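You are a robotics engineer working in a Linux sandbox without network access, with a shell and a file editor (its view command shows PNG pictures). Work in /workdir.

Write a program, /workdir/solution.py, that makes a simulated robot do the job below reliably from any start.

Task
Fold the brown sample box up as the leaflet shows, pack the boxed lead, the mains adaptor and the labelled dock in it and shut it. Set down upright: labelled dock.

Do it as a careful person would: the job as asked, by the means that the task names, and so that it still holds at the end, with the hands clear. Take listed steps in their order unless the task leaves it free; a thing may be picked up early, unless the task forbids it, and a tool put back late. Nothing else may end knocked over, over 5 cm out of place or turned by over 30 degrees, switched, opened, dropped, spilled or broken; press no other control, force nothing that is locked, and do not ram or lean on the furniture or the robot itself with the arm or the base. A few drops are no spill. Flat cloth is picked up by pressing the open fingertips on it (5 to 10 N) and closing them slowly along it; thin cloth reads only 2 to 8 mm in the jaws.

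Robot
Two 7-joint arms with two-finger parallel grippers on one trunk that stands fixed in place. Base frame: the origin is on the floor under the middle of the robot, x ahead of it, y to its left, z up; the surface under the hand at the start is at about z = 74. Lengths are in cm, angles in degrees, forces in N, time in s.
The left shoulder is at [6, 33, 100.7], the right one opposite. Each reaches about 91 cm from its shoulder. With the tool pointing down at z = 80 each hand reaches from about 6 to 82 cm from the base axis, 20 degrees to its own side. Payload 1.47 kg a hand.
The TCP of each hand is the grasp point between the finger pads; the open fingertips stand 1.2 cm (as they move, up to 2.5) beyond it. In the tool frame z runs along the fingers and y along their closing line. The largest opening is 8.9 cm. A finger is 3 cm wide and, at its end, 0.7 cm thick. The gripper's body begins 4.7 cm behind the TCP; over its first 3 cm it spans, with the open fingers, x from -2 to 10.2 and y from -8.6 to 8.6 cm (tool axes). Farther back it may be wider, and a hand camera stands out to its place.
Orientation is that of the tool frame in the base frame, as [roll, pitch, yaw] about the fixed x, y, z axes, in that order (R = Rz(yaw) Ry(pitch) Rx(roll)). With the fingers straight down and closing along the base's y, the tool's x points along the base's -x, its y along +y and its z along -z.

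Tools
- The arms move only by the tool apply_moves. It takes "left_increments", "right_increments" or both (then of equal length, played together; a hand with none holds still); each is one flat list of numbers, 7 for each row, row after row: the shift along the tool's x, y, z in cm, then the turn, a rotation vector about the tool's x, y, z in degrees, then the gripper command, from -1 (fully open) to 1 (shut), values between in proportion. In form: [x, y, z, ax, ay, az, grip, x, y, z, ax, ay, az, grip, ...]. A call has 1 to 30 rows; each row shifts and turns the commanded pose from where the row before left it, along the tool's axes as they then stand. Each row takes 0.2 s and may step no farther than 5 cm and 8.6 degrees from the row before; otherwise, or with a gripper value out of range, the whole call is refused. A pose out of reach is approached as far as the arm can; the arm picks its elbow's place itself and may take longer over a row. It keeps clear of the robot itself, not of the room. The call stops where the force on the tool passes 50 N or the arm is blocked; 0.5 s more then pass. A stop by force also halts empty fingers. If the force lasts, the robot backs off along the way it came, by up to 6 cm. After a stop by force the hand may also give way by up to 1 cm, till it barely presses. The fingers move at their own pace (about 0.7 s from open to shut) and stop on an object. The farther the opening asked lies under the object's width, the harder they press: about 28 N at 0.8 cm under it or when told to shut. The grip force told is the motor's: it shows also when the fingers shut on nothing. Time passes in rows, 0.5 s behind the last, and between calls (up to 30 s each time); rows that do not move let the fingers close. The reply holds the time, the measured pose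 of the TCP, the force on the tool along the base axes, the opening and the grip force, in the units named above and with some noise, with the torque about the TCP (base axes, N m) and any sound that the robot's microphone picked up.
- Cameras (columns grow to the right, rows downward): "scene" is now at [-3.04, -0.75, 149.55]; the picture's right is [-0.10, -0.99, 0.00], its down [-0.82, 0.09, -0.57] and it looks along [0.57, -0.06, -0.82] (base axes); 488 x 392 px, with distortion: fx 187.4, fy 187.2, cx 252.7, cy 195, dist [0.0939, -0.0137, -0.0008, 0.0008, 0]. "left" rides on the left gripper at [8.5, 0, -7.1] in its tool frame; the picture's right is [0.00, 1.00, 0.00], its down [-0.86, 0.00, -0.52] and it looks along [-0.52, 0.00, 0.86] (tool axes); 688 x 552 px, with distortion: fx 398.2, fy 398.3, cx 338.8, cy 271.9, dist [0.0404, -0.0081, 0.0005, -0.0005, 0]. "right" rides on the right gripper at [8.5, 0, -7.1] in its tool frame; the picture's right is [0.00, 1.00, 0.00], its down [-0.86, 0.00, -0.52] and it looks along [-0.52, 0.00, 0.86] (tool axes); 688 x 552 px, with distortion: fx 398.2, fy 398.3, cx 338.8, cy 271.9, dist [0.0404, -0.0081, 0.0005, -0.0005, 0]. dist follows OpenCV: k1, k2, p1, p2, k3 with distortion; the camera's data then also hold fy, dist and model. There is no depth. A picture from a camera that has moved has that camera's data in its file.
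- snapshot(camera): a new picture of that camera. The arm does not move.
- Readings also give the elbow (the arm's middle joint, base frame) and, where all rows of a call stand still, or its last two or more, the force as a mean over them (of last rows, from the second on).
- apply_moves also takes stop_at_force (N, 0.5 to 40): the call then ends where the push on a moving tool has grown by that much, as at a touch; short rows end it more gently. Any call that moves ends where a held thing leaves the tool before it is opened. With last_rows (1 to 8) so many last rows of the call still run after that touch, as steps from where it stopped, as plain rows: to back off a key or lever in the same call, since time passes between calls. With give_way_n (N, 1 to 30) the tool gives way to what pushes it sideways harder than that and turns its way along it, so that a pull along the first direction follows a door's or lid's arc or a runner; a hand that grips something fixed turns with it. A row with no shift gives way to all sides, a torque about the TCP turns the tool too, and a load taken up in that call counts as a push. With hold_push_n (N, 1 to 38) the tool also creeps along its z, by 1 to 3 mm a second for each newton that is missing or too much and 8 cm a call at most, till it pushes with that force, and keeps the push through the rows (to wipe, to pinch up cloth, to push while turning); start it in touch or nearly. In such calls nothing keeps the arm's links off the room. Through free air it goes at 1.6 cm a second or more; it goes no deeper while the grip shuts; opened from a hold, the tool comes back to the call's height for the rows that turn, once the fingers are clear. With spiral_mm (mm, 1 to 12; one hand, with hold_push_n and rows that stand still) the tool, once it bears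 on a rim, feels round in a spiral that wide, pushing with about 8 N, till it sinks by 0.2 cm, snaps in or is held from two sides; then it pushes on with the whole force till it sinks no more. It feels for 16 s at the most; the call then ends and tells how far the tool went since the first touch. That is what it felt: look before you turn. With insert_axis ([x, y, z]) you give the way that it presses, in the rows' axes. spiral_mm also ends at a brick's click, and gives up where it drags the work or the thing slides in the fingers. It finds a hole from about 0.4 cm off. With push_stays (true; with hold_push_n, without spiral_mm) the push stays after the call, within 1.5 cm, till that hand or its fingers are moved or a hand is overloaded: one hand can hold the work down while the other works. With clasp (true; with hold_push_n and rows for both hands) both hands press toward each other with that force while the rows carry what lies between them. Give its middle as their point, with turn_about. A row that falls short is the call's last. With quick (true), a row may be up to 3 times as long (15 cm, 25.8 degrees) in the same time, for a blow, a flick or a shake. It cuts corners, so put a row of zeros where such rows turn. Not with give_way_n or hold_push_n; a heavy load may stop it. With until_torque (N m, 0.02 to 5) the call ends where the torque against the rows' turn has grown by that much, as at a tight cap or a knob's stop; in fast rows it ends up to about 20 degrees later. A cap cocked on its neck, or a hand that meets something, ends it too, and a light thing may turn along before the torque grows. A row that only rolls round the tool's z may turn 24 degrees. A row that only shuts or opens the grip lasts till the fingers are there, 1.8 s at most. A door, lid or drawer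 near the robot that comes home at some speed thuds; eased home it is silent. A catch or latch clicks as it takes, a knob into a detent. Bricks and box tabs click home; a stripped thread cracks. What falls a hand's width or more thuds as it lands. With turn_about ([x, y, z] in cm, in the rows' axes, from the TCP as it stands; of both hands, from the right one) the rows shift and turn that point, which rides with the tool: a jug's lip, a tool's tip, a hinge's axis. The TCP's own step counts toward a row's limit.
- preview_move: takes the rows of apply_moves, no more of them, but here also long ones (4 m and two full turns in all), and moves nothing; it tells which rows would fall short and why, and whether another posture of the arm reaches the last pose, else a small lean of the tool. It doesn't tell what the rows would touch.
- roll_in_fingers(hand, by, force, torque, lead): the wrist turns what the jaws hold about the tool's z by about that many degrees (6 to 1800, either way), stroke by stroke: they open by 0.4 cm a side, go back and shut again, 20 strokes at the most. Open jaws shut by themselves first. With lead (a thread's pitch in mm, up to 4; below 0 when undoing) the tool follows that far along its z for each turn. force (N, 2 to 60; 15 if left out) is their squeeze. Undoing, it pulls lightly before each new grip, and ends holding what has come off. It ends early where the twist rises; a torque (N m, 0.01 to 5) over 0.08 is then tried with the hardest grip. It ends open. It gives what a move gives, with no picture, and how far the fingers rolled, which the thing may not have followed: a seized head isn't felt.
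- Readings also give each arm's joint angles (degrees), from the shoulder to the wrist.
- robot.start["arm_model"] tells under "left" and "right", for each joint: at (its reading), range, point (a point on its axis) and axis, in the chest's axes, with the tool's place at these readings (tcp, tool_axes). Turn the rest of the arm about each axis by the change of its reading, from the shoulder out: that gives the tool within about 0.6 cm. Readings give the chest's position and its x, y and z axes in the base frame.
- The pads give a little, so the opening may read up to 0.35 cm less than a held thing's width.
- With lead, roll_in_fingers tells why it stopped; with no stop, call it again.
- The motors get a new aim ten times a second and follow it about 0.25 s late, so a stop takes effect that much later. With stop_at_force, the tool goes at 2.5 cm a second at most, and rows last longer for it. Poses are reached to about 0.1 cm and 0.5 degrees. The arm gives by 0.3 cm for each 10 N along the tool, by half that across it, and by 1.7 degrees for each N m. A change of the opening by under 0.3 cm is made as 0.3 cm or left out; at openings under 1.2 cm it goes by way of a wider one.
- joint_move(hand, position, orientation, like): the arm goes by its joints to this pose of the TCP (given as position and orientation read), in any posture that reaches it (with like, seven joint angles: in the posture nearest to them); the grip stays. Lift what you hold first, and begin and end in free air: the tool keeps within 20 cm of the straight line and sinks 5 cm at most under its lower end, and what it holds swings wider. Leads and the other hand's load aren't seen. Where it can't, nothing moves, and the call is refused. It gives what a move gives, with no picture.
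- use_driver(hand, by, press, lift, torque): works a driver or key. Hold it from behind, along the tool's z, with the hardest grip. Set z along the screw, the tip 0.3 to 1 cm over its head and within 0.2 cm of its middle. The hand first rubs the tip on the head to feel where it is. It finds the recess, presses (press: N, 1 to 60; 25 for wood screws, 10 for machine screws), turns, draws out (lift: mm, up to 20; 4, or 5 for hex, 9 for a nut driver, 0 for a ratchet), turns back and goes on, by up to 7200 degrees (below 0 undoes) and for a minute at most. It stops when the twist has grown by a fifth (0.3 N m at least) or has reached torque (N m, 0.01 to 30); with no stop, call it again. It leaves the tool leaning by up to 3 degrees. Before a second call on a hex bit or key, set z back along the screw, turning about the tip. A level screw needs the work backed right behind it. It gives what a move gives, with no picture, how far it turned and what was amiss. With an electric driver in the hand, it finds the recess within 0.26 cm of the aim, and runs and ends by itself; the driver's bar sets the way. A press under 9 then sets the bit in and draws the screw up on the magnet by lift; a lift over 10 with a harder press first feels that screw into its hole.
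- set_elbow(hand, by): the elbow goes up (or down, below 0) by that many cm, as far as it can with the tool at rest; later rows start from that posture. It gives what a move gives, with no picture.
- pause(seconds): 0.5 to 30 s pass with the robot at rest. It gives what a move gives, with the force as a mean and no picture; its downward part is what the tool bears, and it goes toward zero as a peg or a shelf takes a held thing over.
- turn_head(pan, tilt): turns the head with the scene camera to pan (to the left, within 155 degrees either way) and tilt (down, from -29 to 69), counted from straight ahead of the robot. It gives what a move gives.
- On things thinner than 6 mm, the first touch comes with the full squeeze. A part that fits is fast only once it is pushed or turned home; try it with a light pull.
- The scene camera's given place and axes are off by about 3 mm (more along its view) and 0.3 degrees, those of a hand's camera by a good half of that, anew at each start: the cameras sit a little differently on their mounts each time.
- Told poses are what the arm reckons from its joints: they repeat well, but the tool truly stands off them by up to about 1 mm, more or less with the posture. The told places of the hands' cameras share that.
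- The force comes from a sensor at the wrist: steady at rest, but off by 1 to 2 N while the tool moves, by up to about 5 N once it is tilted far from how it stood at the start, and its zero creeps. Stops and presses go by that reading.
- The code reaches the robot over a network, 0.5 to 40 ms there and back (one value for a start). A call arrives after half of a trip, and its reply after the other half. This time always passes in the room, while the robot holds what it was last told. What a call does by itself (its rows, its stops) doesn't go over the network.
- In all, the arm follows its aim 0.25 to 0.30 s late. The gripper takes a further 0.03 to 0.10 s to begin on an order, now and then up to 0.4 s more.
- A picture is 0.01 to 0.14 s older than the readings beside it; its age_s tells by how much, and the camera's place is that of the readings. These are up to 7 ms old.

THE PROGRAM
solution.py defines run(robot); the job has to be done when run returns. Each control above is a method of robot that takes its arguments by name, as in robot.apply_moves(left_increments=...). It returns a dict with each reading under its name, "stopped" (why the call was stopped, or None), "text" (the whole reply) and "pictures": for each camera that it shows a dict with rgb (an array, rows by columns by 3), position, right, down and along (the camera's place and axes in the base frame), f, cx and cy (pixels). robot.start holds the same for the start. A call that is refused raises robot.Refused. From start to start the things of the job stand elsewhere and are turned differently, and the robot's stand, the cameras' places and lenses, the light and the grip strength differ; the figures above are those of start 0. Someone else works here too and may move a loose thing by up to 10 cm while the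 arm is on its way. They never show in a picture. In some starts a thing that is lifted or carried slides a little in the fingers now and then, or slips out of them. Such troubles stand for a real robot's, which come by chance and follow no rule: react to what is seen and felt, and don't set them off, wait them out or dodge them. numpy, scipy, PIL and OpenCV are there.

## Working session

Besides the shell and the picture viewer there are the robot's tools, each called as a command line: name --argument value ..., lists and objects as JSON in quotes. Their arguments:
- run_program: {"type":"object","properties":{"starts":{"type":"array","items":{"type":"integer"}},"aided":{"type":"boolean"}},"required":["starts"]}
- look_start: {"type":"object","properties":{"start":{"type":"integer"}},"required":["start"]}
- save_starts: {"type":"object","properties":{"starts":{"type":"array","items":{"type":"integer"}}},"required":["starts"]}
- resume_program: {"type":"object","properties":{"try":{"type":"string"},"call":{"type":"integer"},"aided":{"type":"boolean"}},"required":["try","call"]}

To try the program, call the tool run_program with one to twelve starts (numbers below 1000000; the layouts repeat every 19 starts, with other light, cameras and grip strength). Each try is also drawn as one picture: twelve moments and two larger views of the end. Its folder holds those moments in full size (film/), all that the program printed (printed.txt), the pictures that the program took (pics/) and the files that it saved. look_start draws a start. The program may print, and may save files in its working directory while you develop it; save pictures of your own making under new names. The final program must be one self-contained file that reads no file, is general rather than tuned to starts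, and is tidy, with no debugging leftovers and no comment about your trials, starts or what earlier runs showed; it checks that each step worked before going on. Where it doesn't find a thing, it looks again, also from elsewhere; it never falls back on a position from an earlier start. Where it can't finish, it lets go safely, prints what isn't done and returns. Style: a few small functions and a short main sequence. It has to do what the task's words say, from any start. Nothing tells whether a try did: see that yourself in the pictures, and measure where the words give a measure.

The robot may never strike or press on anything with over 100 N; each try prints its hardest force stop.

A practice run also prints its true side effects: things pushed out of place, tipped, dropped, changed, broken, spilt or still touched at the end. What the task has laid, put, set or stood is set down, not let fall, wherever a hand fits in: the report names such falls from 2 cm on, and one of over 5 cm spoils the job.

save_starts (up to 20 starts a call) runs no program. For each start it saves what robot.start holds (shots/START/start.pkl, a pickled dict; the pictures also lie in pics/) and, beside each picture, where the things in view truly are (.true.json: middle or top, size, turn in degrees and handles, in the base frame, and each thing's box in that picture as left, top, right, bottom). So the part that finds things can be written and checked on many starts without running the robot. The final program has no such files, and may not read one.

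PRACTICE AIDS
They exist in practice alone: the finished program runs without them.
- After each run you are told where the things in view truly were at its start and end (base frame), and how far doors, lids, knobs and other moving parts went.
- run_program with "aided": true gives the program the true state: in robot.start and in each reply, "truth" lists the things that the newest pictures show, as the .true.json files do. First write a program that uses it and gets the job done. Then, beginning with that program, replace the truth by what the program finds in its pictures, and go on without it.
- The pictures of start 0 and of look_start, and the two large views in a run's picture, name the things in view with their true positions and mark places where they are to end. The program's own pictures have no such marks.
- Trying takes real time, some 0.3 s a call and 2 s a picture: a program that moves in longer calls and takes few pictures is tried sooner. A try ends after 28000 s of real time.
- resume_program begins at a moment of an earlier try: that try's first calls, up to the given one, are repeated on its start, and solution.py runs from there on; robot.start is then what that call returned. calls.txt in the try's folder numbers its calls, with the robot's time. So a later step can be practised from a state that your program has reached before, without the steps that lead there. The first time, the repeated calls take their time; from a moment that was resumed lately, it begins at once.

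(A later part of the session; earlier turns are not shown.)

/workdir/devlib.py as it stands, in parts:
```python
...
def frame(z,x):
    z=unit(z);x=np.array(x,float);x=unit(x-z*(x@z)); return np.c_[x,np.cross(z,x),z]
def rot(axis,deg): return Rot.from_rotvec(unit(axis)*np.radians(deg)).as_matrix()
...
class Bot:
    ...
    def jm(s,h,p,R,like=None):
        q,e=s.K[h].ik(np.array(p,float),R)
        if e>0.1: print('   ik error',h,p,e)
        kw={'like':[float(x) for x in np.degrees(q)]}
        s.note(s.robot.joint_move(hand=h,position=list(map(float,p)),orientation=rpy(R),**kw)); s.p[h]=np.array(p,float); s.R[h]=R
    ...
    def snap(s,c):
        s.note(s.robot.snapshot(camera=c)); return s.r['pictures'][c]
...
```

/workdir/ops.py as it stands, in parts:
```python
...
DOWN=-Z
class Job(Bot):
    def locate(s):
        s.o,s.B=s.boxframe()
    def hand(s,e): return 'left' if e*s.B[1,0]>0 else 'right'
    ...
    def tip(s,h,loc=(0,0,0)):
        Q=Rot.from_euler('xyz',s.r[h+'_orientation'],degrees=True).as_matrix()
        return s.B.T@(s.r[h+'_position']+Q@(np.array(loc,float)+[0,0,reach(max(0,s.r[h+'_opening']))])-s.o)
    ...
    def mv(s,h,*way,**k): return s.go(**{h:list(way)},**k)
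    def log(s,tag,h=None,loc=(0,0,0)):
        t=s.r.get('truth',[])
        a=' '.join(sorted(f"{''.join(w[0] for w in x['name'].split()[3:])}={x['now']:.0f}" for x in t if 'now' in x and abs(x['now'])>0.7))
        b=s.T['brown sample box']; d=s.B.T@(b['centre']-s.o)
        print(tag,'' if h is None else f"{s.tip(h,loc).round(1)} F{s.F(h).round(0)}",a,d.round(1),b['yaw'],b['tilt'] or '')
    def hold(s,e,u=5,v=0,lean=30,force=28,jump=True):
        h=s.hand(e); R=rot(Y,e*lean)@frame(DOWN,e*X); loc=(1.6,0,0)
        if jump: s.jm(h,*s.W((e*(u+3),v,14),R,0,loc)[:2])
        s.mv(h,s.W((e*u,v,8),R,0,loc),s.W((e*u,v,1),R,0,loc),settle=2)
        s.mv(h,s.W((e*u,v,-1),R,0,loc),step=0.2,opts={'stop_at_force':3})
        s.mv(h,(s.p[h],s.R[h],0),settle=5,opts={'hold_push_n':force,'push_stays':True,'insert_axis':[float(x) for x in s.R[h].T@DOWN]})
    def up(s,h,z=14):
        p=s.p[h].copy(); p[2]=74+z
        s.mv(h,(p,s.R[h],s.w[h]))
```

run_program --starts '[18]' --aided true

```text
start 18: the program ran to its end; ended at 98 s after 37 calls; force stops 1, the hardest at 53 N; side effects: sample box is still touched; picture: runs/017_start18/film.png
truly, at the start (base frame, cm): brown sample box middle [44.5, 24.1, 74.1], turned 179.0 degrees; boxed lead middle [55.5, -32.1, 75.4], turned -126.0 degrees; brown sample box inside top [44.5, 24.0, 74.3], turned 179.0 degrees; mains adaptor middle [49.1, -27.0, 75.7], turned -131.0 degrees; labelled dock middle [42.5, -21.7, 76.8], turned -124.0 degrees; brown sample box left side middle [58.8, 23.8, 74.1], turned to 0.0 degrees (shut 90.0, open 0.0); brown sample box left back ear middle [58.5, 12.5, 74.1], turned to 0.0 degrees (shut 90.0, open 0.0); brown sample box back wall middle [44.2, 12.3, 74.1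], turned to -0.0 degrees (shut 90.0, open 0.0); brown sample box left front ear middle [59.0, 35.0, 74.1], turned to -0.0 degrees (shut 90.0, open 0.0); brown sample box front wall middle [44.8, 35.9, 74.1], turned to -0.0 degrees (shut 90.0, open 0.0); brown sample box wall top middle [44.9, 39.4, 74.1], turned to -0.0 degrees (shut 90.0, open 0.0); brown sample box left lid wing middle [57.0, 0.3, 74.1], turned to 0.0 degrees (shut 90.0, open 0.0); brown sample box lid middle [43.9, 1.0, 74.1], turned to 0.0 degrees (shut 90.0, open 0.0); brown sample box inner wall middle [44.9, 42.9, 74.1], turned to -0.0 degrees (shut 90.0, open 0.0); brown sample box right side middle [30.2, 24.5, 74.1], turned to 0.0 degrees (shut 90.0, open 0.0); brown sample box right back ear middle [29.9, 13.2, 74.1], turned to 0.0 degrees (shut 90.0, open 0.0)
truly, at the end (base frame, cm): brown sample box middle [44.9, 24.2, 74.1], turned 178.0 degrees; brown sample box inside top [44.9, 24.1, 74.3], turned 178.0 degrees; mains adaptor middle [49.1, -27.0, 75.7], turned -131.0 degrees; labelled dock middle [42.5, -21.7, 76.8], turned -124.0 degrees; brown sample box back wall middle [44.6, 12.4, 74.1], turned to 0.0 degrees (shut 90.0, open 0.0); brown sample box left side middle [59.2, 23.8, 74.2], turned to 0.1 degrees (shut 90.0, open 0.0); brown sample box left back ear middle [58.9, 12.6, 74.2], turned to 0.1 degrees (shut 90.0, open 0.0); brown sample box right side middle [30.9, 24.6, 75.5], turned to 26.2 degrees (shut 90.0, open 0.0); brown sample box left front ear middle [59.5, 35.1, 74.2], turned to 0.0 degrees (shut 90.0, open 0.0); brown sample box right back ear middle [30.6, 13.4, 75.5], turned to 0.0 degrees (shut 90.0, open 0.0); brown sample box front wall middle [45.2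, 36.1, 74.1], turned to -0.0 degrees (shut 90.0, open 0.0); brown sample box lid middle [44.3, 1.1, 74.1], turned to -0.0 degrees (shut 90.0, open 0.0); brown sample box wall top middle [45.3, 39.5, 74.1], turned to 0.0 degrees (shut 90.0, open 0.0); brown sample box right front ear middle [31.3, 35.9, 75.5], turned to 0.0 degrees (shut 90.0, open 0.0); brown sample box left lid wing middle [57.4, 0.4, 74.2], turned to 0.0 degrees (shut 90.0, open 0.0); brown sample box inner wall middle [45.4, 43.0, 74.2], turned to -0.0 degrees (shut 90.0, open 0.0)
truly, parts that move: brown sample box left side turns from 90 (shut) to 0 (open) degrees: 0 at the start, 0 to 6.1 on the way, 0.1 at the end; brown sample box left back ear turns from 90 (shut) to 0 (open) degrees: 0 at the start, 0 to 0.1 on the way, 0.1 at the end; brown sample box back wall turns from 90 (shut) to 0 (open) degrees: -0 at the start, -0 to -0 on the way, 0 at the end; brown sample box left front ear turns from 90 (shut) to 0 (open) degrees: -0 at the start, -0 to -0 on the way, 0 at the end; brown sample box front wall turns from 90 (shut) to 0 (open) degrees: -0 at the start, -0 to 0.1 on the way, -0 at the end; brown sample box wall top turns from 90 (shut) to 0 (open) degrees: -0 at the start, -0 to -0 on the way, 0 at the end; brown sample box left lid wing turns from 90 (shut) to 0 (open) degrees: 0 at the start, 0 to 0 on the way, 0 at the end; brown sample box lid turns from 90 (shut) to 0 (open) degrees: 0 at the start, 0 to 0 on the way, -0 at the end
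.6  0.1] 178.0 
30 [ 3.2 16.1  2.2] F[ 2.  8. -1.] rs=20 [ 0.3 -0.8  0.1] 178.0 
45 [ 3.2 15.4  3.4] F[ 2. 12.  3.] rs=31 [ 0.3 -0.8  0.1] 178.0 
60 [ 3.2 14.4  4.4] F[ 3. 15. 10.] rs=43 [ 0.3 -1.   0.1] 178.0 
   !! ['stops so far: 1, the hardest at 53 N']
   stopped: stopped in row 6 (left hand): the force on the tool passed its limit at 53 N (the readings are from after the stop); the commanded pose is now the measured one
0 [ 3.2 12.9  5.1] F[-0. -0. -0.] rs=26 [ 0.3 -1.4  0.1] 177.0 
   !! ['stops so far: 1, the hardest at 53 N']
off [ 2.9 13.3  4.3] F[-0.  0.  0.] rs=26 [ 0.3 -1.5  0.1] 177.0 
   !! ['stops so far: 1, the hardest at 53 N']
15 [ 2.9 10.2  4.4] F[-0.  0. -0.] rs=26 [ 0.3 -1.5  0.1] 177.0 
   !! ['stops so far: 1, the hardest at 53 N']
off [ 2.9 13.4  4.3] F[-0.  0. -0.] rs=26 [ 0.3 -1.5  0.1] 177.0 
   !! ['stops so far: 1, the hardest at 53 N']
25 [2.9 9.4 4.4] F[-0.  0. -0.] rs=26 [ 0.3 -1.5  0.1] 177.0 
   !! ['stops so far: 1, the hardest at 53 N']
off [ 2.9 13.3  4.4] F[-0.  0. -0.] rs=26 [ 0.3 -1.5  0.1] 177.0 
   !! ['stops so far: 1, the hardest at 53 N']
   !! ['stops so far: 1, the hardest at 53 N']
   !! ['stops so far: 1, the hardest at 53 N']
table [  3.  -18.4   0.1] F[-0.  0.  3.] rs=26 [0.  0.  0.1] 177.0 
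   !! ['stops so far: 1, the hardest at 53 N']
push [  3.1 -16.5   0.1] F[ 1. -5.  1.] rs=26 [-0.1  0.9  0.1] 178.0 
   !! ['stops so far: 1, the hardest at 53 N']
10 [  3.1 -16.2   0.8] F[ 1. -3. -1.] ls=6 rs=26 [-0.3  1.1  0.1] 178.0 
   !! ['stops so far: 1, the hardest at 53 N']
20 [  2.9 -15.9   1.7] F[-0. -0. -0.] rs=26 [-0.3  1.1  0.1] 178.0 
   !! ['stops so far: 1, the hardest at 53 N']
30 [  3.  -15.5   2.5] F[-0. -0. -0.] rs=26 [-0.3  1.1  0.1] 178.0 
   !! ['stops so far: 1, the hardest at 53 N']
45 [  3.  -14.7   3.5] F[-0. -0. -0.] rs=26 [-0.3  1.1  0.1] 178.0 
   !! ['stops so far: 1, the hardest at 53 N']
60 [  2.9 -13.7   4.4] F[-0. -0. -0.] rs=26 [-0.3  1.1  0.1] 178.0 
   !! ['stops so far: 1, the hardest at 53 N']
20 [ 3.  -9.8  4.2] F[-0. -0.  0.] rs=26 [-0.3  1.1  0.1] 178.0 
   !! ['stops so far: 1, the hardest at 53 N']
off [  2.9 -13.3   4.3] F[-0. -0. -0.] rs=26 [-0.3  1.1  0.1] 178.0 
   !! ['stops so far: 1, the hardest at 53 N']
30 [ 2.9 -9.   4.3] F[-0. -0.  0.] rs=26 [-0.3  1.1  0.1] 178.0 
   !! ['stops so far: 1, the hardest at 53 N']
off [  3.  -13.3   4.3] F[-0.  0.  0.] rs=26 [-0.3  1.1  0.1] 178.0 
   !! ['stops so far: 1, the hardest at 53 N']
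later  rs=26 [-0.3  1.1  0.1] 178.0
```

```bash
cd /workdir && ls && cat devlib.py
```

```text
devlib.py
exp.py
kin.py
lib.py
ops.py
pics
runs
shots
solution.py
start0
summ.py
import numpy as np, pickle
from scipy.spatial.transform import Rotation as Rot
np.set_printoptions(precision=2,suppress=True,linewidth=200)
def unit(v): v=np.array(v,float); return v/np.linalg.norm(v)
def frame(z,x):
    z=unit(z);x=np.array(x,float);x=unit(x-z*(x@z)); return np.c_[x,np.cross(z,x),z]
def rot(axis,deg): return Rot.from_rotvec(unit(axis)*np.radians(deg)).as_matrix()
def rpy(R): return list(Rot.from_matrix(R).as_euler('xyz',degrees=True))
def reach(w): return np.sqrt(5.5**2-(3.5465-(8.89-w)/2)**2)-2.99
class Bot:
    def __init__(s,robot):
        s.robot=robot; s.r=robot.start; s.p={}; s.R={}; s.w={}
        for h in('left','right'): s.sync(h); s.w[h]=s.r[h+'_opening'] if s.r[h+'_opening']>0.5 else 0
        s.T={}; s.note(s.r); s.K={h:Kin(MODEL,h) for h in('left','right')}
    def note(s,r):
        s.r={**s.r,**r}
        for h in('left','right'):
            if h+'_force' in r and h+'_mean force' not in r: s.r.pop(h+'_mean force',None)
        for t in r.get('truth',[]) if isinstance(r.get('truth',[]),list) else r['truth']['things']: s.T[t['name'].replace('brown sample box ','')]=t
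    def sync(s,h):
        s.p[h]=np.array(s.r[h+'_position']); s.R[h]=Rot.from_euler('xyz',s.r[h+'_orientation'],degrees=True).as_matrix()
    def jm(s,h,p,R,like=None):
        q,e=s.K[h].ik(np.array(p,float),R)
        if e>0.1: print('   ik error',h,p,e)
        kw={'like':[float(x) for x in np.degrees(q)]}
        s.note(s.robot.joint_move(hand=h,position=list(map(float,p)),orientation=rpy(R),**kw)); s.p[h]=np.array(p,float); s.R[h]=R
    def rows(s,h,way,step,turn):
        p,R,w=s.p[h],s.R[h],s.w[h]; out=[]
        for q,Q,ww in way:
            q=np.array(q,float); rv=Rot.from_matrix(R.T@Q).as_rotvec()
            n=max(1,int(np.ceil(max(np.linalg.norm(q-p)/step,np.degrees(np.linalg.norm(rv))/turn)-1e-6)))
            for i in range(1,n+1): out.append((p+(q-p)*i/n,R@Rot.from_rotvec(rv*i/n).as_matrix(),w+(ww-w)*i/n))
            p,R,w=q,Q,ww
        return out
    def go(s,step=3,turn=8,settle=0,opts={},**ways):
        P={h:s.rows(h,w,step,turn) for h,w in ways.items()}
        n=max(map(len,P.values()))+settle
        for h in P: P[h]+= [P[h][-1]]*(n-len(P[h]))
        for i in range(0,n,30):
            kw={}
            for h in P:
                inc=[]
                for q,Q,w in P[h][i:i+30]:
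                    inc+=[*(s.R[h].T@(q-s.p[h])),*Rot.from_matrix(s.R[h].T@Q).as_rotvec(degrees=True),float(np.clip(1-2*w/8.89,-1,1))]
                    s.p[h],s.R[h],s.w[h]=q,Q,w
                kw[h+'_increments']=[float(x) for x in inc]
            s.note(s.robot.apply_moves(**kw,**opts))
            odd=[l for l in s.r['text'].split('\n') if not l.startswith(('t:','left_','right_','chest','head','stopped','STOPPED')) and 'joints allow' not in l and 'as much as was asked' not in l]
            if odd: print('   !!',odd)
            if any('out of reach' in l for l in odd): raise RuntimeError('short')
            if s.r['stopped'] or 'hold_push_n' in opts:
                if s.r['stopped'] and 'as much as was asked' not in s.r['stopped']: print('   stopped:',s.r['stopped'])
                for h in P: s.sync(h)
                if s.r['stopped']: break
        return s.r
    def snap(s,c):
        s.note(s.robot.snapshot(camera=c)); return s.r['pictures'][c]
    def show(s,tag,h=None):
        t=s.r.get('truth',[]); t=t if isinstance(t,list) else t['things']
        a=' '.join(f"{''.join(w[0] for w in x['name'].split()[3:])}={x['now']:.0f}" for x in t if 'now' in x)
        b=[(x['centre'],x['yaw'],x['tilt']) for x in t if x['name']=='brown sample box']
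        m='' if h is None else f"{h[0]} p={np.array(s.r[h+'_position'])} err={np.array(s.r[h+'_position'])-s.p[h]} F={np.array(s.r.get(h+'_mean force',s.r[h+'_force']))} w={s.r[h+'_opening']}"
        print(tag,m,a,b)
    def boxframe(s):
        b=s.T['brown sample box']; a=np.radians(b['yaw']-90)
        return np.array([*b['centre'][:2],74.0]),np.array([[np.cos(a),-np.sin(a),0],[np.sin(a),np.cos(a),0],[0,0,1]])
MODEL={'arm_model': {'left': {'at': [26.5, 4.8, 10.92, 92.95, -0.91, 82.24, -142.4], 'range': [[-175.0, 175.0], [-116.0, 118.0], [-175.0, 175.0], [-3.0, 181.0], [-175.0, 175.0], [-95.0, 178.0], [-175.0, 175.0]], 'point': [[6.0, 33.0, 0.0], [6.0, 33.0, 0.0], [8.2, 31.9, 29.2], [12.35, 28.72, 28.77], [40.17, 7.52, 31.88], [40.17, 7.52, 31.88], [46.21, 2.88, 22.19]], 'axis': [[0.0, 0.0, -1.0], [0.4463, 0.8949, 0.0], [-0.075, 0.0374, -0.9965], [0.6071, 0.7944, -0.0159], [-0.7861, 0.6035, 0.1334], [0.6089, 0.7933, -0.0002], [-0.0011, 0.0011, 1.0]], 'slides': [False, False, False, False, False, False, False], 'tcp': [46.23, 2.87, 7.21], 'tool_axes': [[-1.0, -0.0016, -0.0011], [-0.0016, 1.0, -0.0011], [0.0011, -0.0011, -1.0]]}, 'right': {'at': [-88.81, -28.48, 65.4, 106.7, 25.71, 86.37, 151.94], 'range': [[-175.0, 175.0], [-116.0, 118.0], [-175.0, 175.0], [-3.0, 181.0], [-175.0, 175.0], [-95.0, 178.0], [-175.0, 175.0]], 'point': [[6.0, -33.0, 0.0], [6.0, -33.0, 0.0], [5.71, -19.03, 25.75], [10.52, -20.85, 26.8], [42.66, -34.16, 31.63], [42.66, -34.16, 31.63], [49.37, -37.75, 21.93]], 'axis': [[0.0, 0.0, 1.0], [0.9998, 0.0207, 0.0], [-0.0099, 0.4767, 0.879], [0.3997, 0.8076, -0.4335], [0.8808, -0.4694, -0.0624], [0.4703, 0.8825, -0.0007], [0.0005, -0.001, -1.0]], 'slides': [False, False, False, False, False, False, False], 'tcp': [49.38, -37.76, 6.95], 'tool_axes': [[-1.0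, -0.0002, -0.0005], [-0.0002, 1.0, -0.001], [0.0005, -0.001, -1.0]]}}, 'chest position': [-0.0, 0.0, 100.71]}
```

```bash
cd /workdir && cat kin.py ops.py exp.py lib.py; ls runs
```

```text
class Kin:
    def __init__(s,start,h):
        m=start['arm_model'][h]; C=np.array(start['chest position']); s.h=h
        s.q0=np.radians(m['at']); s.pt=np.array(m['point'])+C; s.ax=np.array([unit(a) for a in m['axis']])
        s.tcp=np.array(m['tcp'])+C; s.R0=Rot.from_matrix(np.array(m['tool_axes']).T).as_matrix(); s.lim=np.radians(m['range'])
    def fk(s,q):
        Rs=Rot.from_rotvec(s.ax*(q-s.q0)[:,None]).as_matrix()
        R=np.eye(3); t=np.zeros(3); pts=[]; axs=[]
        for i in range(7):
            pts.append(R@s.pt[i]+t); axs.append(R@s.ax[i])
            t=t+R@(s.pt[i]-Rs[i]@s.pt[i]); R=R@Rs[i]
        return R@s.tcp+t,R@s.R0,np.array(pts),np.array(axs)
    def ik(s,p,R,q=None,pull=0.3):
        """posture with the elbow up (joint 3 near 0)"""
        if q is None:
            d=p-25*R[:,2]-s.pt[0]; az=np.arctan2(d[1],d[0])*s.ax[0,2]
            q=np.array([az,0,0,1.5,0,1.4,0.])
            _,Q,_,axs=s.fk(q); x=R[:,0]
            q[6]=np.arctan2(np.cross(Q[:,0],x)@axs[6],Q[:,0]@x)
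        q=q.copy()
        for it in range(60):
            pp,Q,pts,axs=s.fk(q)
            e=np.r_[(p-pp)/30,Rot.from_matrix(R@Q.T).as_rotvec()]
            J=np.r_[np.cross(axs,pp-pts).T/30,axs.T]
            Ji=J.T@np.linalg.inv(J@J.T+1e-3*np.eye(6))
            g=np.zeros(7); g[2]=-q[2]*pull*(it<45)
            d=Ji@e+g-Ji@(J@g); d*=min(1,0.4/max(1e-9,np.abs(d).max()))
            q=np.clip(q+d,s.lim[:,0],s.lim[:,1])
        return q,np.linalg.norm(e)*30
X,Y,Z=np.eye(3)
DOWN=-Z
class Job(Bot):
    def locate(s):
        s.o,s.B=s.boxframe()
    def hand(s,e): return 'left' if e*s.B[1,0]>0 else 'right'
    def W(s,p,R,w,loc=(0,0,0)):
        """waypoint: the point loc (from the middle of the fingertips, tool axes) at p, in box axes"""
        Q=s.B@R
        return s.o+s.B@np.array(p,float)-Q@(np.array(loc,float)+[0,0,reach(w)]),Q,w
    def tip(s,h,loc=(0,0,0)):
        Q=Rot.from_euler('xyz',s.r[h+'_orientation'],degrees=True).as_matrix()
        return s.B.T@(s.r[h+'_position']+Q@(np.array(loc,float)+[0,0,reach(max(0,s.r[h+'_opening']))])-s.o)
    def F(s,h): return s.B.T@np.array(s.r.get(h+'_mean force',s.r[h+'_force']))
    def mv(s,h,*way,**k): return s.go(**{h:list(way)},**k)
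    def log(s,tag,h=None,loc=(0,0,0)):
        t=s.r.get('truth',[])
        a=' '.join(sorted(f"{''.join(w[0] for w in x['name'].split()[3:])}={x['now']:.0f}" for x in t if 'now' in x and abs(x['now'])>0.7))
        b=s.T['brown sample box']; d=s.B.T@(b['centre']-s.o)
        print(tag,'' if h is None else f"{s.tip(h,loc).round(1)} F{s.F(h).round(0)}",a,d.round(1),b['yaw'],b['tilt'] or '')
    def hold(s,e,u=5,v=0,lean=30,force=28,jump=True):
        h=s.hand(e); R=rot(Y,e*lean)@frame(DOWN,e*X); loc=(1.6,0,0)
        if jump: s.jm(h,*s.W((e*(u+3),v,14),R,0,loc)[:2])
        s.mv(h,s.W((e*u,v,8),R,0,loc),s.W((e*u,v,1),R,0,loc),settle=2)
        s.mv(h,s.W((e*u,v,-1),R,0,loc),step=0.2,opts={'stop_at_force':3})
        s.mv(h,(s.p[h],s.R[h],0),settle=5,opts={'hold_push_n':force,'push_stays':True,'insert_axis':[float(x) for x in s.R[h].T@DOWN]})
    def up(s,h,z=14):
        p=s.p[h].copy(); p[2]=74+z
        s.mv(h,(p,s.R[h],s.w[h]))
def side(b,e,s,over):
    h=b.hand(e); w=4.5; u=e*3
    R=rot(X,-s*5)@frame(DOWN,e*X); loc=(0,np.sign(R[1,1]*s)*w/2,0)
    W=lambda v,z,uu=u:b.W((uu,s*v,z),R,w,loc)
    b.jm(h,*W(17,13,e*8)[:2])
    b.mv(h,W(18.3,8),W(18.3,0.8),settle=2)
    b.mv(h,W(18.3,-0.1),step=0.3,settle=1); b.log('table',h,loc)
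    b.mv(h,W(16.2,-0.1),step=0.4,settle=1); b.log('push',h,loc)
    arc=lambda a,r:W(11.15+r*np.cos(np.radians(a)),r*np.sin(np.radians(a)))
    for a in (10,20,30,45,60):
        b.mv(h,arc(a,5.05),step=0.3,settle=1); b.log(a,h,loc)
    for o in over:
        b.mv(h,W(11.3,4.3),W(11.3-4.2*np.tan(np.radians(o)),4.3),step=0.5,settle=2); b.log(o,h,loc)
        b.mv(h,W(13.3,4.3),step=1,settle=2); b.log('off',h,loc)
    b.up(h)
def run(robot):
    b=Job(robot); b.locate()
    b.jm('left',*b.W((12,0,22),frame(DOWN,X),0)[:2])
    b.hold(-1)
    side(b,1,1,[0,15,25]); b.locate()
    side(b,1,-1,[20,30])
    b.note(robot.pause(seconds=25)); b.log('later')
    b.snap('scene')
import json,numpy as np,cv2
def loadpic(p):
    d=json.load(open(p+'.json')); d={k:(np.array(v) if isinstance(v,list) else v) for k,v in d.items()}
    d['rgb']=cv2.imread(p+'.png')[:,:,::-1].copy(); return d
def project(pic,P):
    Q=np.asarray(P,float)-pic['position']
    z=Q@pic['along']; x=Q@pic['right']/z; y=Q@pic['down']/z
    k1,k2,p1,p2,k3=pic['dist']; r2=x*x+y*y; f=1+k1*r2+k2*r2*r2+k3*r2**3
    u=pic['f']*(x*f+2*p1*x*y+p2*(r2+2*x*x))+pic['cx']; v=pic['fy']*(y*f+p1*(r2+2*y*y)+2*p2*x*y)+pic['cy']
    bad=(z<=0)|(r2>3.5)
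    return np.where(bad,-1e4,u),np.where(bad,-1e4,v)
def ortho(pic,o,ex,ey,xr,yr,res):
    X,Y=np.meshgrid(np.arange(*xr,res),np.arange(*yr,res))
    P=np.array(o)+X[...,None]*np.array(ex)+Y[...,None]*np.array(ey)
    u,v=project(pic,P)
    return cv2.remap(pic['rgb'],u.astype('f'),v.astype('f'),cv2.INTER_CUBIC)
002_start4
003_start4
004_start4
005_start4
006_start7
007_start4
008_start4
009_start4
010_start4
011_start4
012_start4
013_start4
014_start7
015_start4
016_start4
017_start18
```

```bash
cd /workdir && ls start0/pics pics runs/017_start18 runs/017_start18/film && cat runs/017_start18/printed.txt | tail -50 && python3 -c "
import json
d=json.load(open('shots/0/pics/000_scene.true.json')) if __import__('os').path.exists('shots/0/pics/000_scene.true.json') else None
print(d)
"; ls shots/0 shots/0/*
```

```text
pics:
a.png
all.png
b.png

runs/017_start18:
calls.txt
film
film.png
pics
printed.txt
solution.py

runs/017_start18/film:
00_0s.png
01_6s.png
02_17s.png
03_23s.png
04_29s.png
05_41s.png
06_47s.png
07_59s.png
08_65s.png
09_71s.png
10_98s.png
11_98s.png

start0/pics:
000_left.json
000_left.png
000_right.json
000_right.png
000_scene.json
000_scene.png
table [ 3.  18.2  0.1] F[2. 1. 5.]  [ 0.3 -0.2  0.1] 179.0 
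push [ 3.1 16.8  0. ] F[ 1. 14. 13.]  [ 0.3 -0.4  0.1] 178.0 
10 [ 3.2 16.6  0.6] F[ 3.  8. -1.] rs=5 [ 0.3 -0.6  0.1] 178.0 
20 [ 3.1 16.5  1.4] F[ 2.  8. -1.] rs=12 [ 0.3 -0.6  0.1] 178.0 
30 [ 3.2 16.1  2.2] F[ 2.  8. -1.] rs=20 [ 0.3 -0.8  0.1] 178.0 
45 [ 3.2 15.4  3.4] F[ 2. 12.  3.] rs=31 [ 0.3 -0.8  0.1] 178.0 
60 [ 3.2 14.4  4.4] F[ 3. 15. 10.] rs=43 [ 0.3 -1.   0.1] 178.0 
   !! ['stops so far: 1, the hardest at 53 N']
   stopped: stopped in row 6 (left hand): the force on the tool passed its limit at 53 N (the readings are from after the stop); the commanded pose is now the measured one
0 [ 3.2 12.9  5.1] F[-0. -0. -0.] rs=26 [ 0.3 -1.4  0.1] 177.0 
   !! ['stops so far: 1, the hardest at 53 N']
off [ 2.9 13.3  4.3] F[-0.  0.  0.] rs=26 [ 0.3 -1.5  0.1] 177.0 
   !! ['stops so far: 1, the hardest at 53 N']
15 [ 2.9 10.2  4.4] F[-0.  0. -0.] rs=26 [ 0.3 -1.5  0.1] 177.0 
   !! ['stops so far: 1, the hardest at 53 N']
off [ 2.9 13.4  4.3] F[-0.  0. -0.] rs=26 [ 0.3 -1.5  0.1] 177.0 
   !! ['stops so far: 1, the hardest at 53 N']
25 [2.9 9.4 4.4] F[-0.  0. -0.] rs=26 [ 0.3 -1.5  0.1] 177.0 
   !! ['stops so far: 1, the hardest at 53 N']
off [ 2.9 13.3  4.4] F[-0.  0. -0.] rs=26 [ 0.3 -1.5  0.1] 177.0 
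   !! ['stops so far: 1, the hardest at 53 N']
   !! ['stops so far: 1, the hardest at 53 N']
   !! ['stops so far: 1, the hardest at 53 N']
table [  3.  -18.4   0.1] F[-0.  0.  3.] rs=26 [0.  0.  0.1] 177.0 
   !! ['stops so far: 1, the hardest at 53 N']
push [  3.1 -16.5   0.1] F[ 1. -5.  1.] rs=26 [-0.1  0.9  0.1] 178.0 
   !! ['stops so far: 1, the hardest at 53 N']
10 [  3.1 -16.2   0.8] F[ 1. -3. -1.] ls=6 rs=26 [-0.3  1.1  0.1] 178.0 
   !! ['stops so far: 1, the hardest at 53 N']
20 [  2.9 -15.9   1.7] F[-0. -0. -0.] rs=26 [-0.3  1.1  0.1] 178.0 
   !! ['stops so far: 1, the hardest at 53 N']
30 [  3.  -15.5   2.5] F[-0. -0. -0.] rs=26 [-0.3  1.1  0.1] 178.0 
   !! ['stops so far: 1, the hardest at 53 N']
45 [  3.  -14.7   3.5] F[-0. -0. -0.] rs=26 [-0.3  1.1  0.1] 178.0 
   !! ['stops so far: 1, the hardest at 53 N']
60 [  2.9 -13.7   4.4] F[-0. -0. -0.] rs=26 [-0.3  1.1  0.1] 178.0 
   !! ['stops so far: 1, the hardest at 53 N']
20 [ 3.  -9.8  4.2] F[-0. -0.  0.] rs=26 [-0.3  1.1  0.1] 178.0 
   !! ['stops so far: 1, the hardest at 53 N']
off [  2.9 -13.3   4.3] F[-0. -0. -0.] rs=26 [-0.3  1.1  0.1] 178.0 
   !! ['stops so far: 1, the hardest at 53 N']
30 [ 2.9 -9.   4.3] F[-0. -0.  0.] rs=26 [-0.3  1.1  0.1] 178.0 
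   !! ['stops so far: 1, the hardest at 53 N']
off [  3.  -13.3   4.3] F[-0.  0.  0.] rs=26 [-0.3  1.1  0.1] 178.0 
   !! ['stops so far: 1, the hardest at 53 N']
later  rs=26 [-0.3  1.1  0.1] 178.0 
{'time_s': 0.0, 'things': [{'name': 'brown sample box', 'centre': [54.1, 20.8, 74.1], 'size': [22.3, 17.3, 0.3], 'yaw': 145.0, 'tilt': 0, 'foot_top_z': [74.0, 74.3], 'box': [166, 170, 224, 217]}, {'name': 'boxed lead', 'centre': [50.1, -39.2, 75.4], 'size': [7.8, 4.6, 2.0], 'yaw': 157.0, 'tilt': 0, 'foot_top_z': [74.4, 76.4], 'box': [312, 178, 325, 195]}, {'name': 'brown sample box inside', 'top': [54.0, 20.7, 74.3], 'size': [19.6, 13.6], 'yaw': 145.0}, {'name': 'mains adaptor', 'centre': [53.5, -31.8, 75.7], 'size': [4.6, 3.8, 2.6], 'yaw': 152.0, 'tilt': 0, 'foot_top_z': [74.4, 77.0], 'box': [297, 177, 307, 187]}, {'name': 'labelled dock', 'centre': [57.1, -24.1, 76.8], 'size': [4.4, 6.6, 4.8], 'yaw': 159.0, 'tilt': 0, 'foot_top_z': [74.4, 79.2], 'box': [278, 171, 292, 184]}, {'name': 'brown sample box back wall', 'centre': [47.3, 11.2, 74.1], 'moves': 'turns', 'axis': [-0.82, 0.58, 0.0], 'pivot': [49.1, 13.7, 74.1], 'now': -0.0, 'shut_open': [90.0, 0.0], 'box': [196, 183, 235, 223]}, {'name': 'brown sample box lid', 'centre': [40.8, 1.9, 74.1], 'moves': 'turns', 'axis': [-0.82, 0.58, 0.0], 'pivot': [45.5, 8.6, 74.1], 'now': 0.0, 'shut_open': [90.0, 0.0], 'box': [208, 188, 263, 240]}, {'name': 'brown sample box right back ear', 'centre': [35.9, 19.9, 74.1], 'handles': [[35.0, 17.8, 74.1]], 'moves': 'turns', 'axis': [-0.82, 0.58, 0.0], 'pivot': [37.6, 22.3, 74.1], 'now': 0.0, 'shut_open': [90.0, 0.0], 'box': [186, 217, 205, 233]}, {'name': 'brown sample box right lid wing', 'centre': [29.8, 9.2, 74.1], 'handles': [[27.1, 9.2, 74.1]], 'moves': 'turns', 'axis': [0.58, 0.82, 0.0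], 'pivot': [32.0, 8.1, 74.1], 'now': 0.0, 'shut_open': [90.0, 0.0], 'box': [208, 223, 238, 248]}, {'name': 'brown sample box right side', 'centre': [42.4, 29.1, 74.1], 'moves': 'turns', 'axis': [0.58, 0.82, 0.0], 'pivot': [45.0, 27.3, 74.1], 'now': 0.0, 'shut_open': [90.0, 0.0], 'box': [157, 202, 195, 228]}, {'name': 'brown sample box left back ear', 'centre': [59.3, 3.4, 74.1], 'handles': [[57.0, 2.2, 74.1]], 'moves': 'turns', 'axis': [-0.82, 0.58, 0.0], 'pivot': [61.1, 5.7, 74.1], 'now': 0.0, 'shut_open': [90.0, 0.0], 'box': [224, 175, 238, 187]}, {'name': 'yellow tray', 'centre': [53.5, -31.8, 74.6], 'size': [11.0, 27.0, 1.2], 'yaw': 155.0, 'tilt': 0, 'foot_top_z': [74.0, 75.2], 'box': [273, 169, 331, 199]}, {'name': 'brown sample box lid flap', 'centre': [34.5, -6.9, 74.1], 'handles': [[33.4, -8.6, 74.1]], 'moves': 'turns', 'axis': [-0.82, 0.58, 0.0], 'pivot': [36.1, -4.7, 74.1], 'now': -0.0, 'shut_open': [90.0, 0.0], 'box': [241, 203, 272, 242]}, {'name': 'brown sample box left lid wing', 'centre': [51.3, -6.0, 74.1], 'handles': [[52.3, -8.5, 74.1]], 'moves': 'turns', 'axis': [-0.58, -0.82, 0.0], 'pivot': [49.5, -4.2, 74.1], 'now': 0.0, 'shut_open': [90.0, 0.0], 'box': [235, 186, 263, 201]}, {'name': 'brown sample box left side', 'centre': [65.8, 12.6, 74.1], 'moves': 'turns', 'axis': [-0.58, -0.82, 0.0], 'pivot': [63.2, 14.4, 74.1], 'now': 0.0, 'shut_open': [90.0, 0.0], 'box': [198, 164, 231, 183]}, {'name': 'brown sample box front wall', 'centre': [60.9, 30.5, 74.1], 'moves': 'turns', 'axis': [0.82, -0.58, 0.0], 'pivot': [59.1, 27.9, 74.1], 'now': -0.0, 'shut_open': [90.0, 0.0], 'box': [156, 167, 196, 201]}]}
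shots/0/start.pkl

shots/0:
pics
start.pkl

shots/0/pics:
000_left.json
000_left.png
000_left.true.json
000_right.json
000_right.png
000_right.true.json
000_scene.json
000_scene.png
000_scene.true.json
```

View /workdir/start0/pics/000_scene.png

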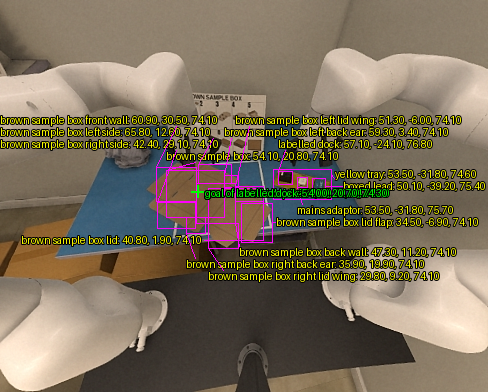

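View /workdir/start0/pics/000_left.png

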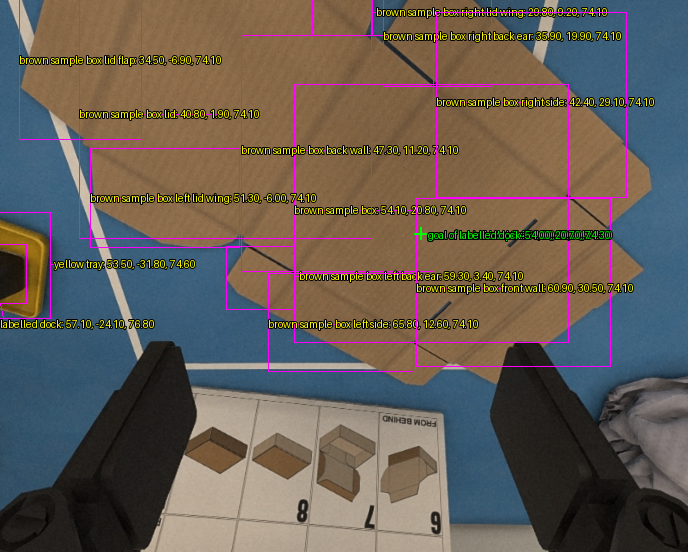

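```bash
cd /workdir
python3 - <<'E'
s=open('devlib.py').read()
s=s.replace("('t:','left_','right_','chest','head','stopped','STOPPED')","('t:','left_','right_','chest','head','stopped','STOPPED','stops so far')")
open('devlib.py','w').write(s)
E
cat >> ops.py <<'E'
def cs(a): return np.array([np.cos(np.radians(a)),np.sin(np.radians(a))])
def slide(b,e,o,yaw):
    """press on the base with open fingers and move it to o, front direction yaw"""
    b.locate(); h=b.hand(e); R=frame(DOWN,e*X); w=8.0
    b.jm(h,*b.W((0,0,14),R,w)[:2])
    b.mv(h,b.W((0,0,1),R,w),settle=2)
    b.mv(h,b.W((0,0,-1),R,w),step=0.2,opts={'stop_at_force':3})
    z=b.tip(h)[2]
    b.mv(h,b.W((0,0,z-0.5),R,w),step=0.2,settle=2); b.log('pressed',h)
    b.o=np.array([*o,74.]); b.B=rot(Z,yaw)
    b.mv(h,b.W((0,0,z-0.5),R,w),step=0.8,turn=3,settle=2); b.log('slid',h)
    b.up(h); b.locate()
def side(b,e,s,over):
    h=b.hand(e); w=4.5; u=e*3
    R=rot(X,-s*5)@frame(DOWN,e*X); loc=(0,np.sign(R[1,1]*s)*w/2,0)
    W=lambda v,z,uu=u:b.W((uu,s*v,z),R,w,loc)
    arc=lambda a,dv,dz:W(*((11.15+dv,dz)+6.35*cs(a)))
    b.jm(h,*W(17,13,e*6)[:2])
    b.mv(h,W(18.3,8),W(18.3,0.8),settle=2)
    b.mv(h,W(18.3,-0.1),step=0.3,settle=1)
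    b.mv(h,W(16.2,-0.1),step=0.4,settle=1); b.log('push',h,loc)
    b.mv(h,*[arc(a,-1.3,0) for a in range(5,41,5)],step=0.3,settle=2); b.log('40',h,loc)
    b.mv(h,W(18.3,3.5),W(18.3,0.6),step=1,settle=1); b.log('rest',h,loc)
    b.mv(h,*[arc(a,-0.3,-2) for a in range(25,61,5)],step=0.6,settle=2); b.log('60',h,loc)
    b.mv(h,*[arc(a,-0.1,-2) for a in range(65,86,5)],step=0.6)
    for o in over:
        b.mv(h,W(11.3,4.3),W(11.3-4.2*np.tan(np.radians(o)),4.3),step=0.5,settle=3); b.log(o,h,loc)
        b.mv(h,W(12.5,4.3),step=1,settle=2); b.log('off',h,loc)
    b.up(h)
E
cat > exp.py <<'E'
def run(robot):
    b=Job(robot); b.locate()
    b.up('right',35)
    slide(b,1,(46,18),90)
    b.jm('left',*b.W((12,0,22),frame(DOWN,X),0)[:2])
    b.hold(-1)
    side(b,1,1,[12,16]); b.locate()
    side(b,1,-1,[16])
    b.snap('scene')
E
cat devlib.py > /tmp/a; echo >> /tmp/a; mv /tmp/a devlib.py
cat > mk.sh <<'E'
cd /workdir; cat devlib.py kin.py ops.py exp.py > solution.py; python3 -c "import solution"
E
sh mk.sh
```

```text
(no output)
```

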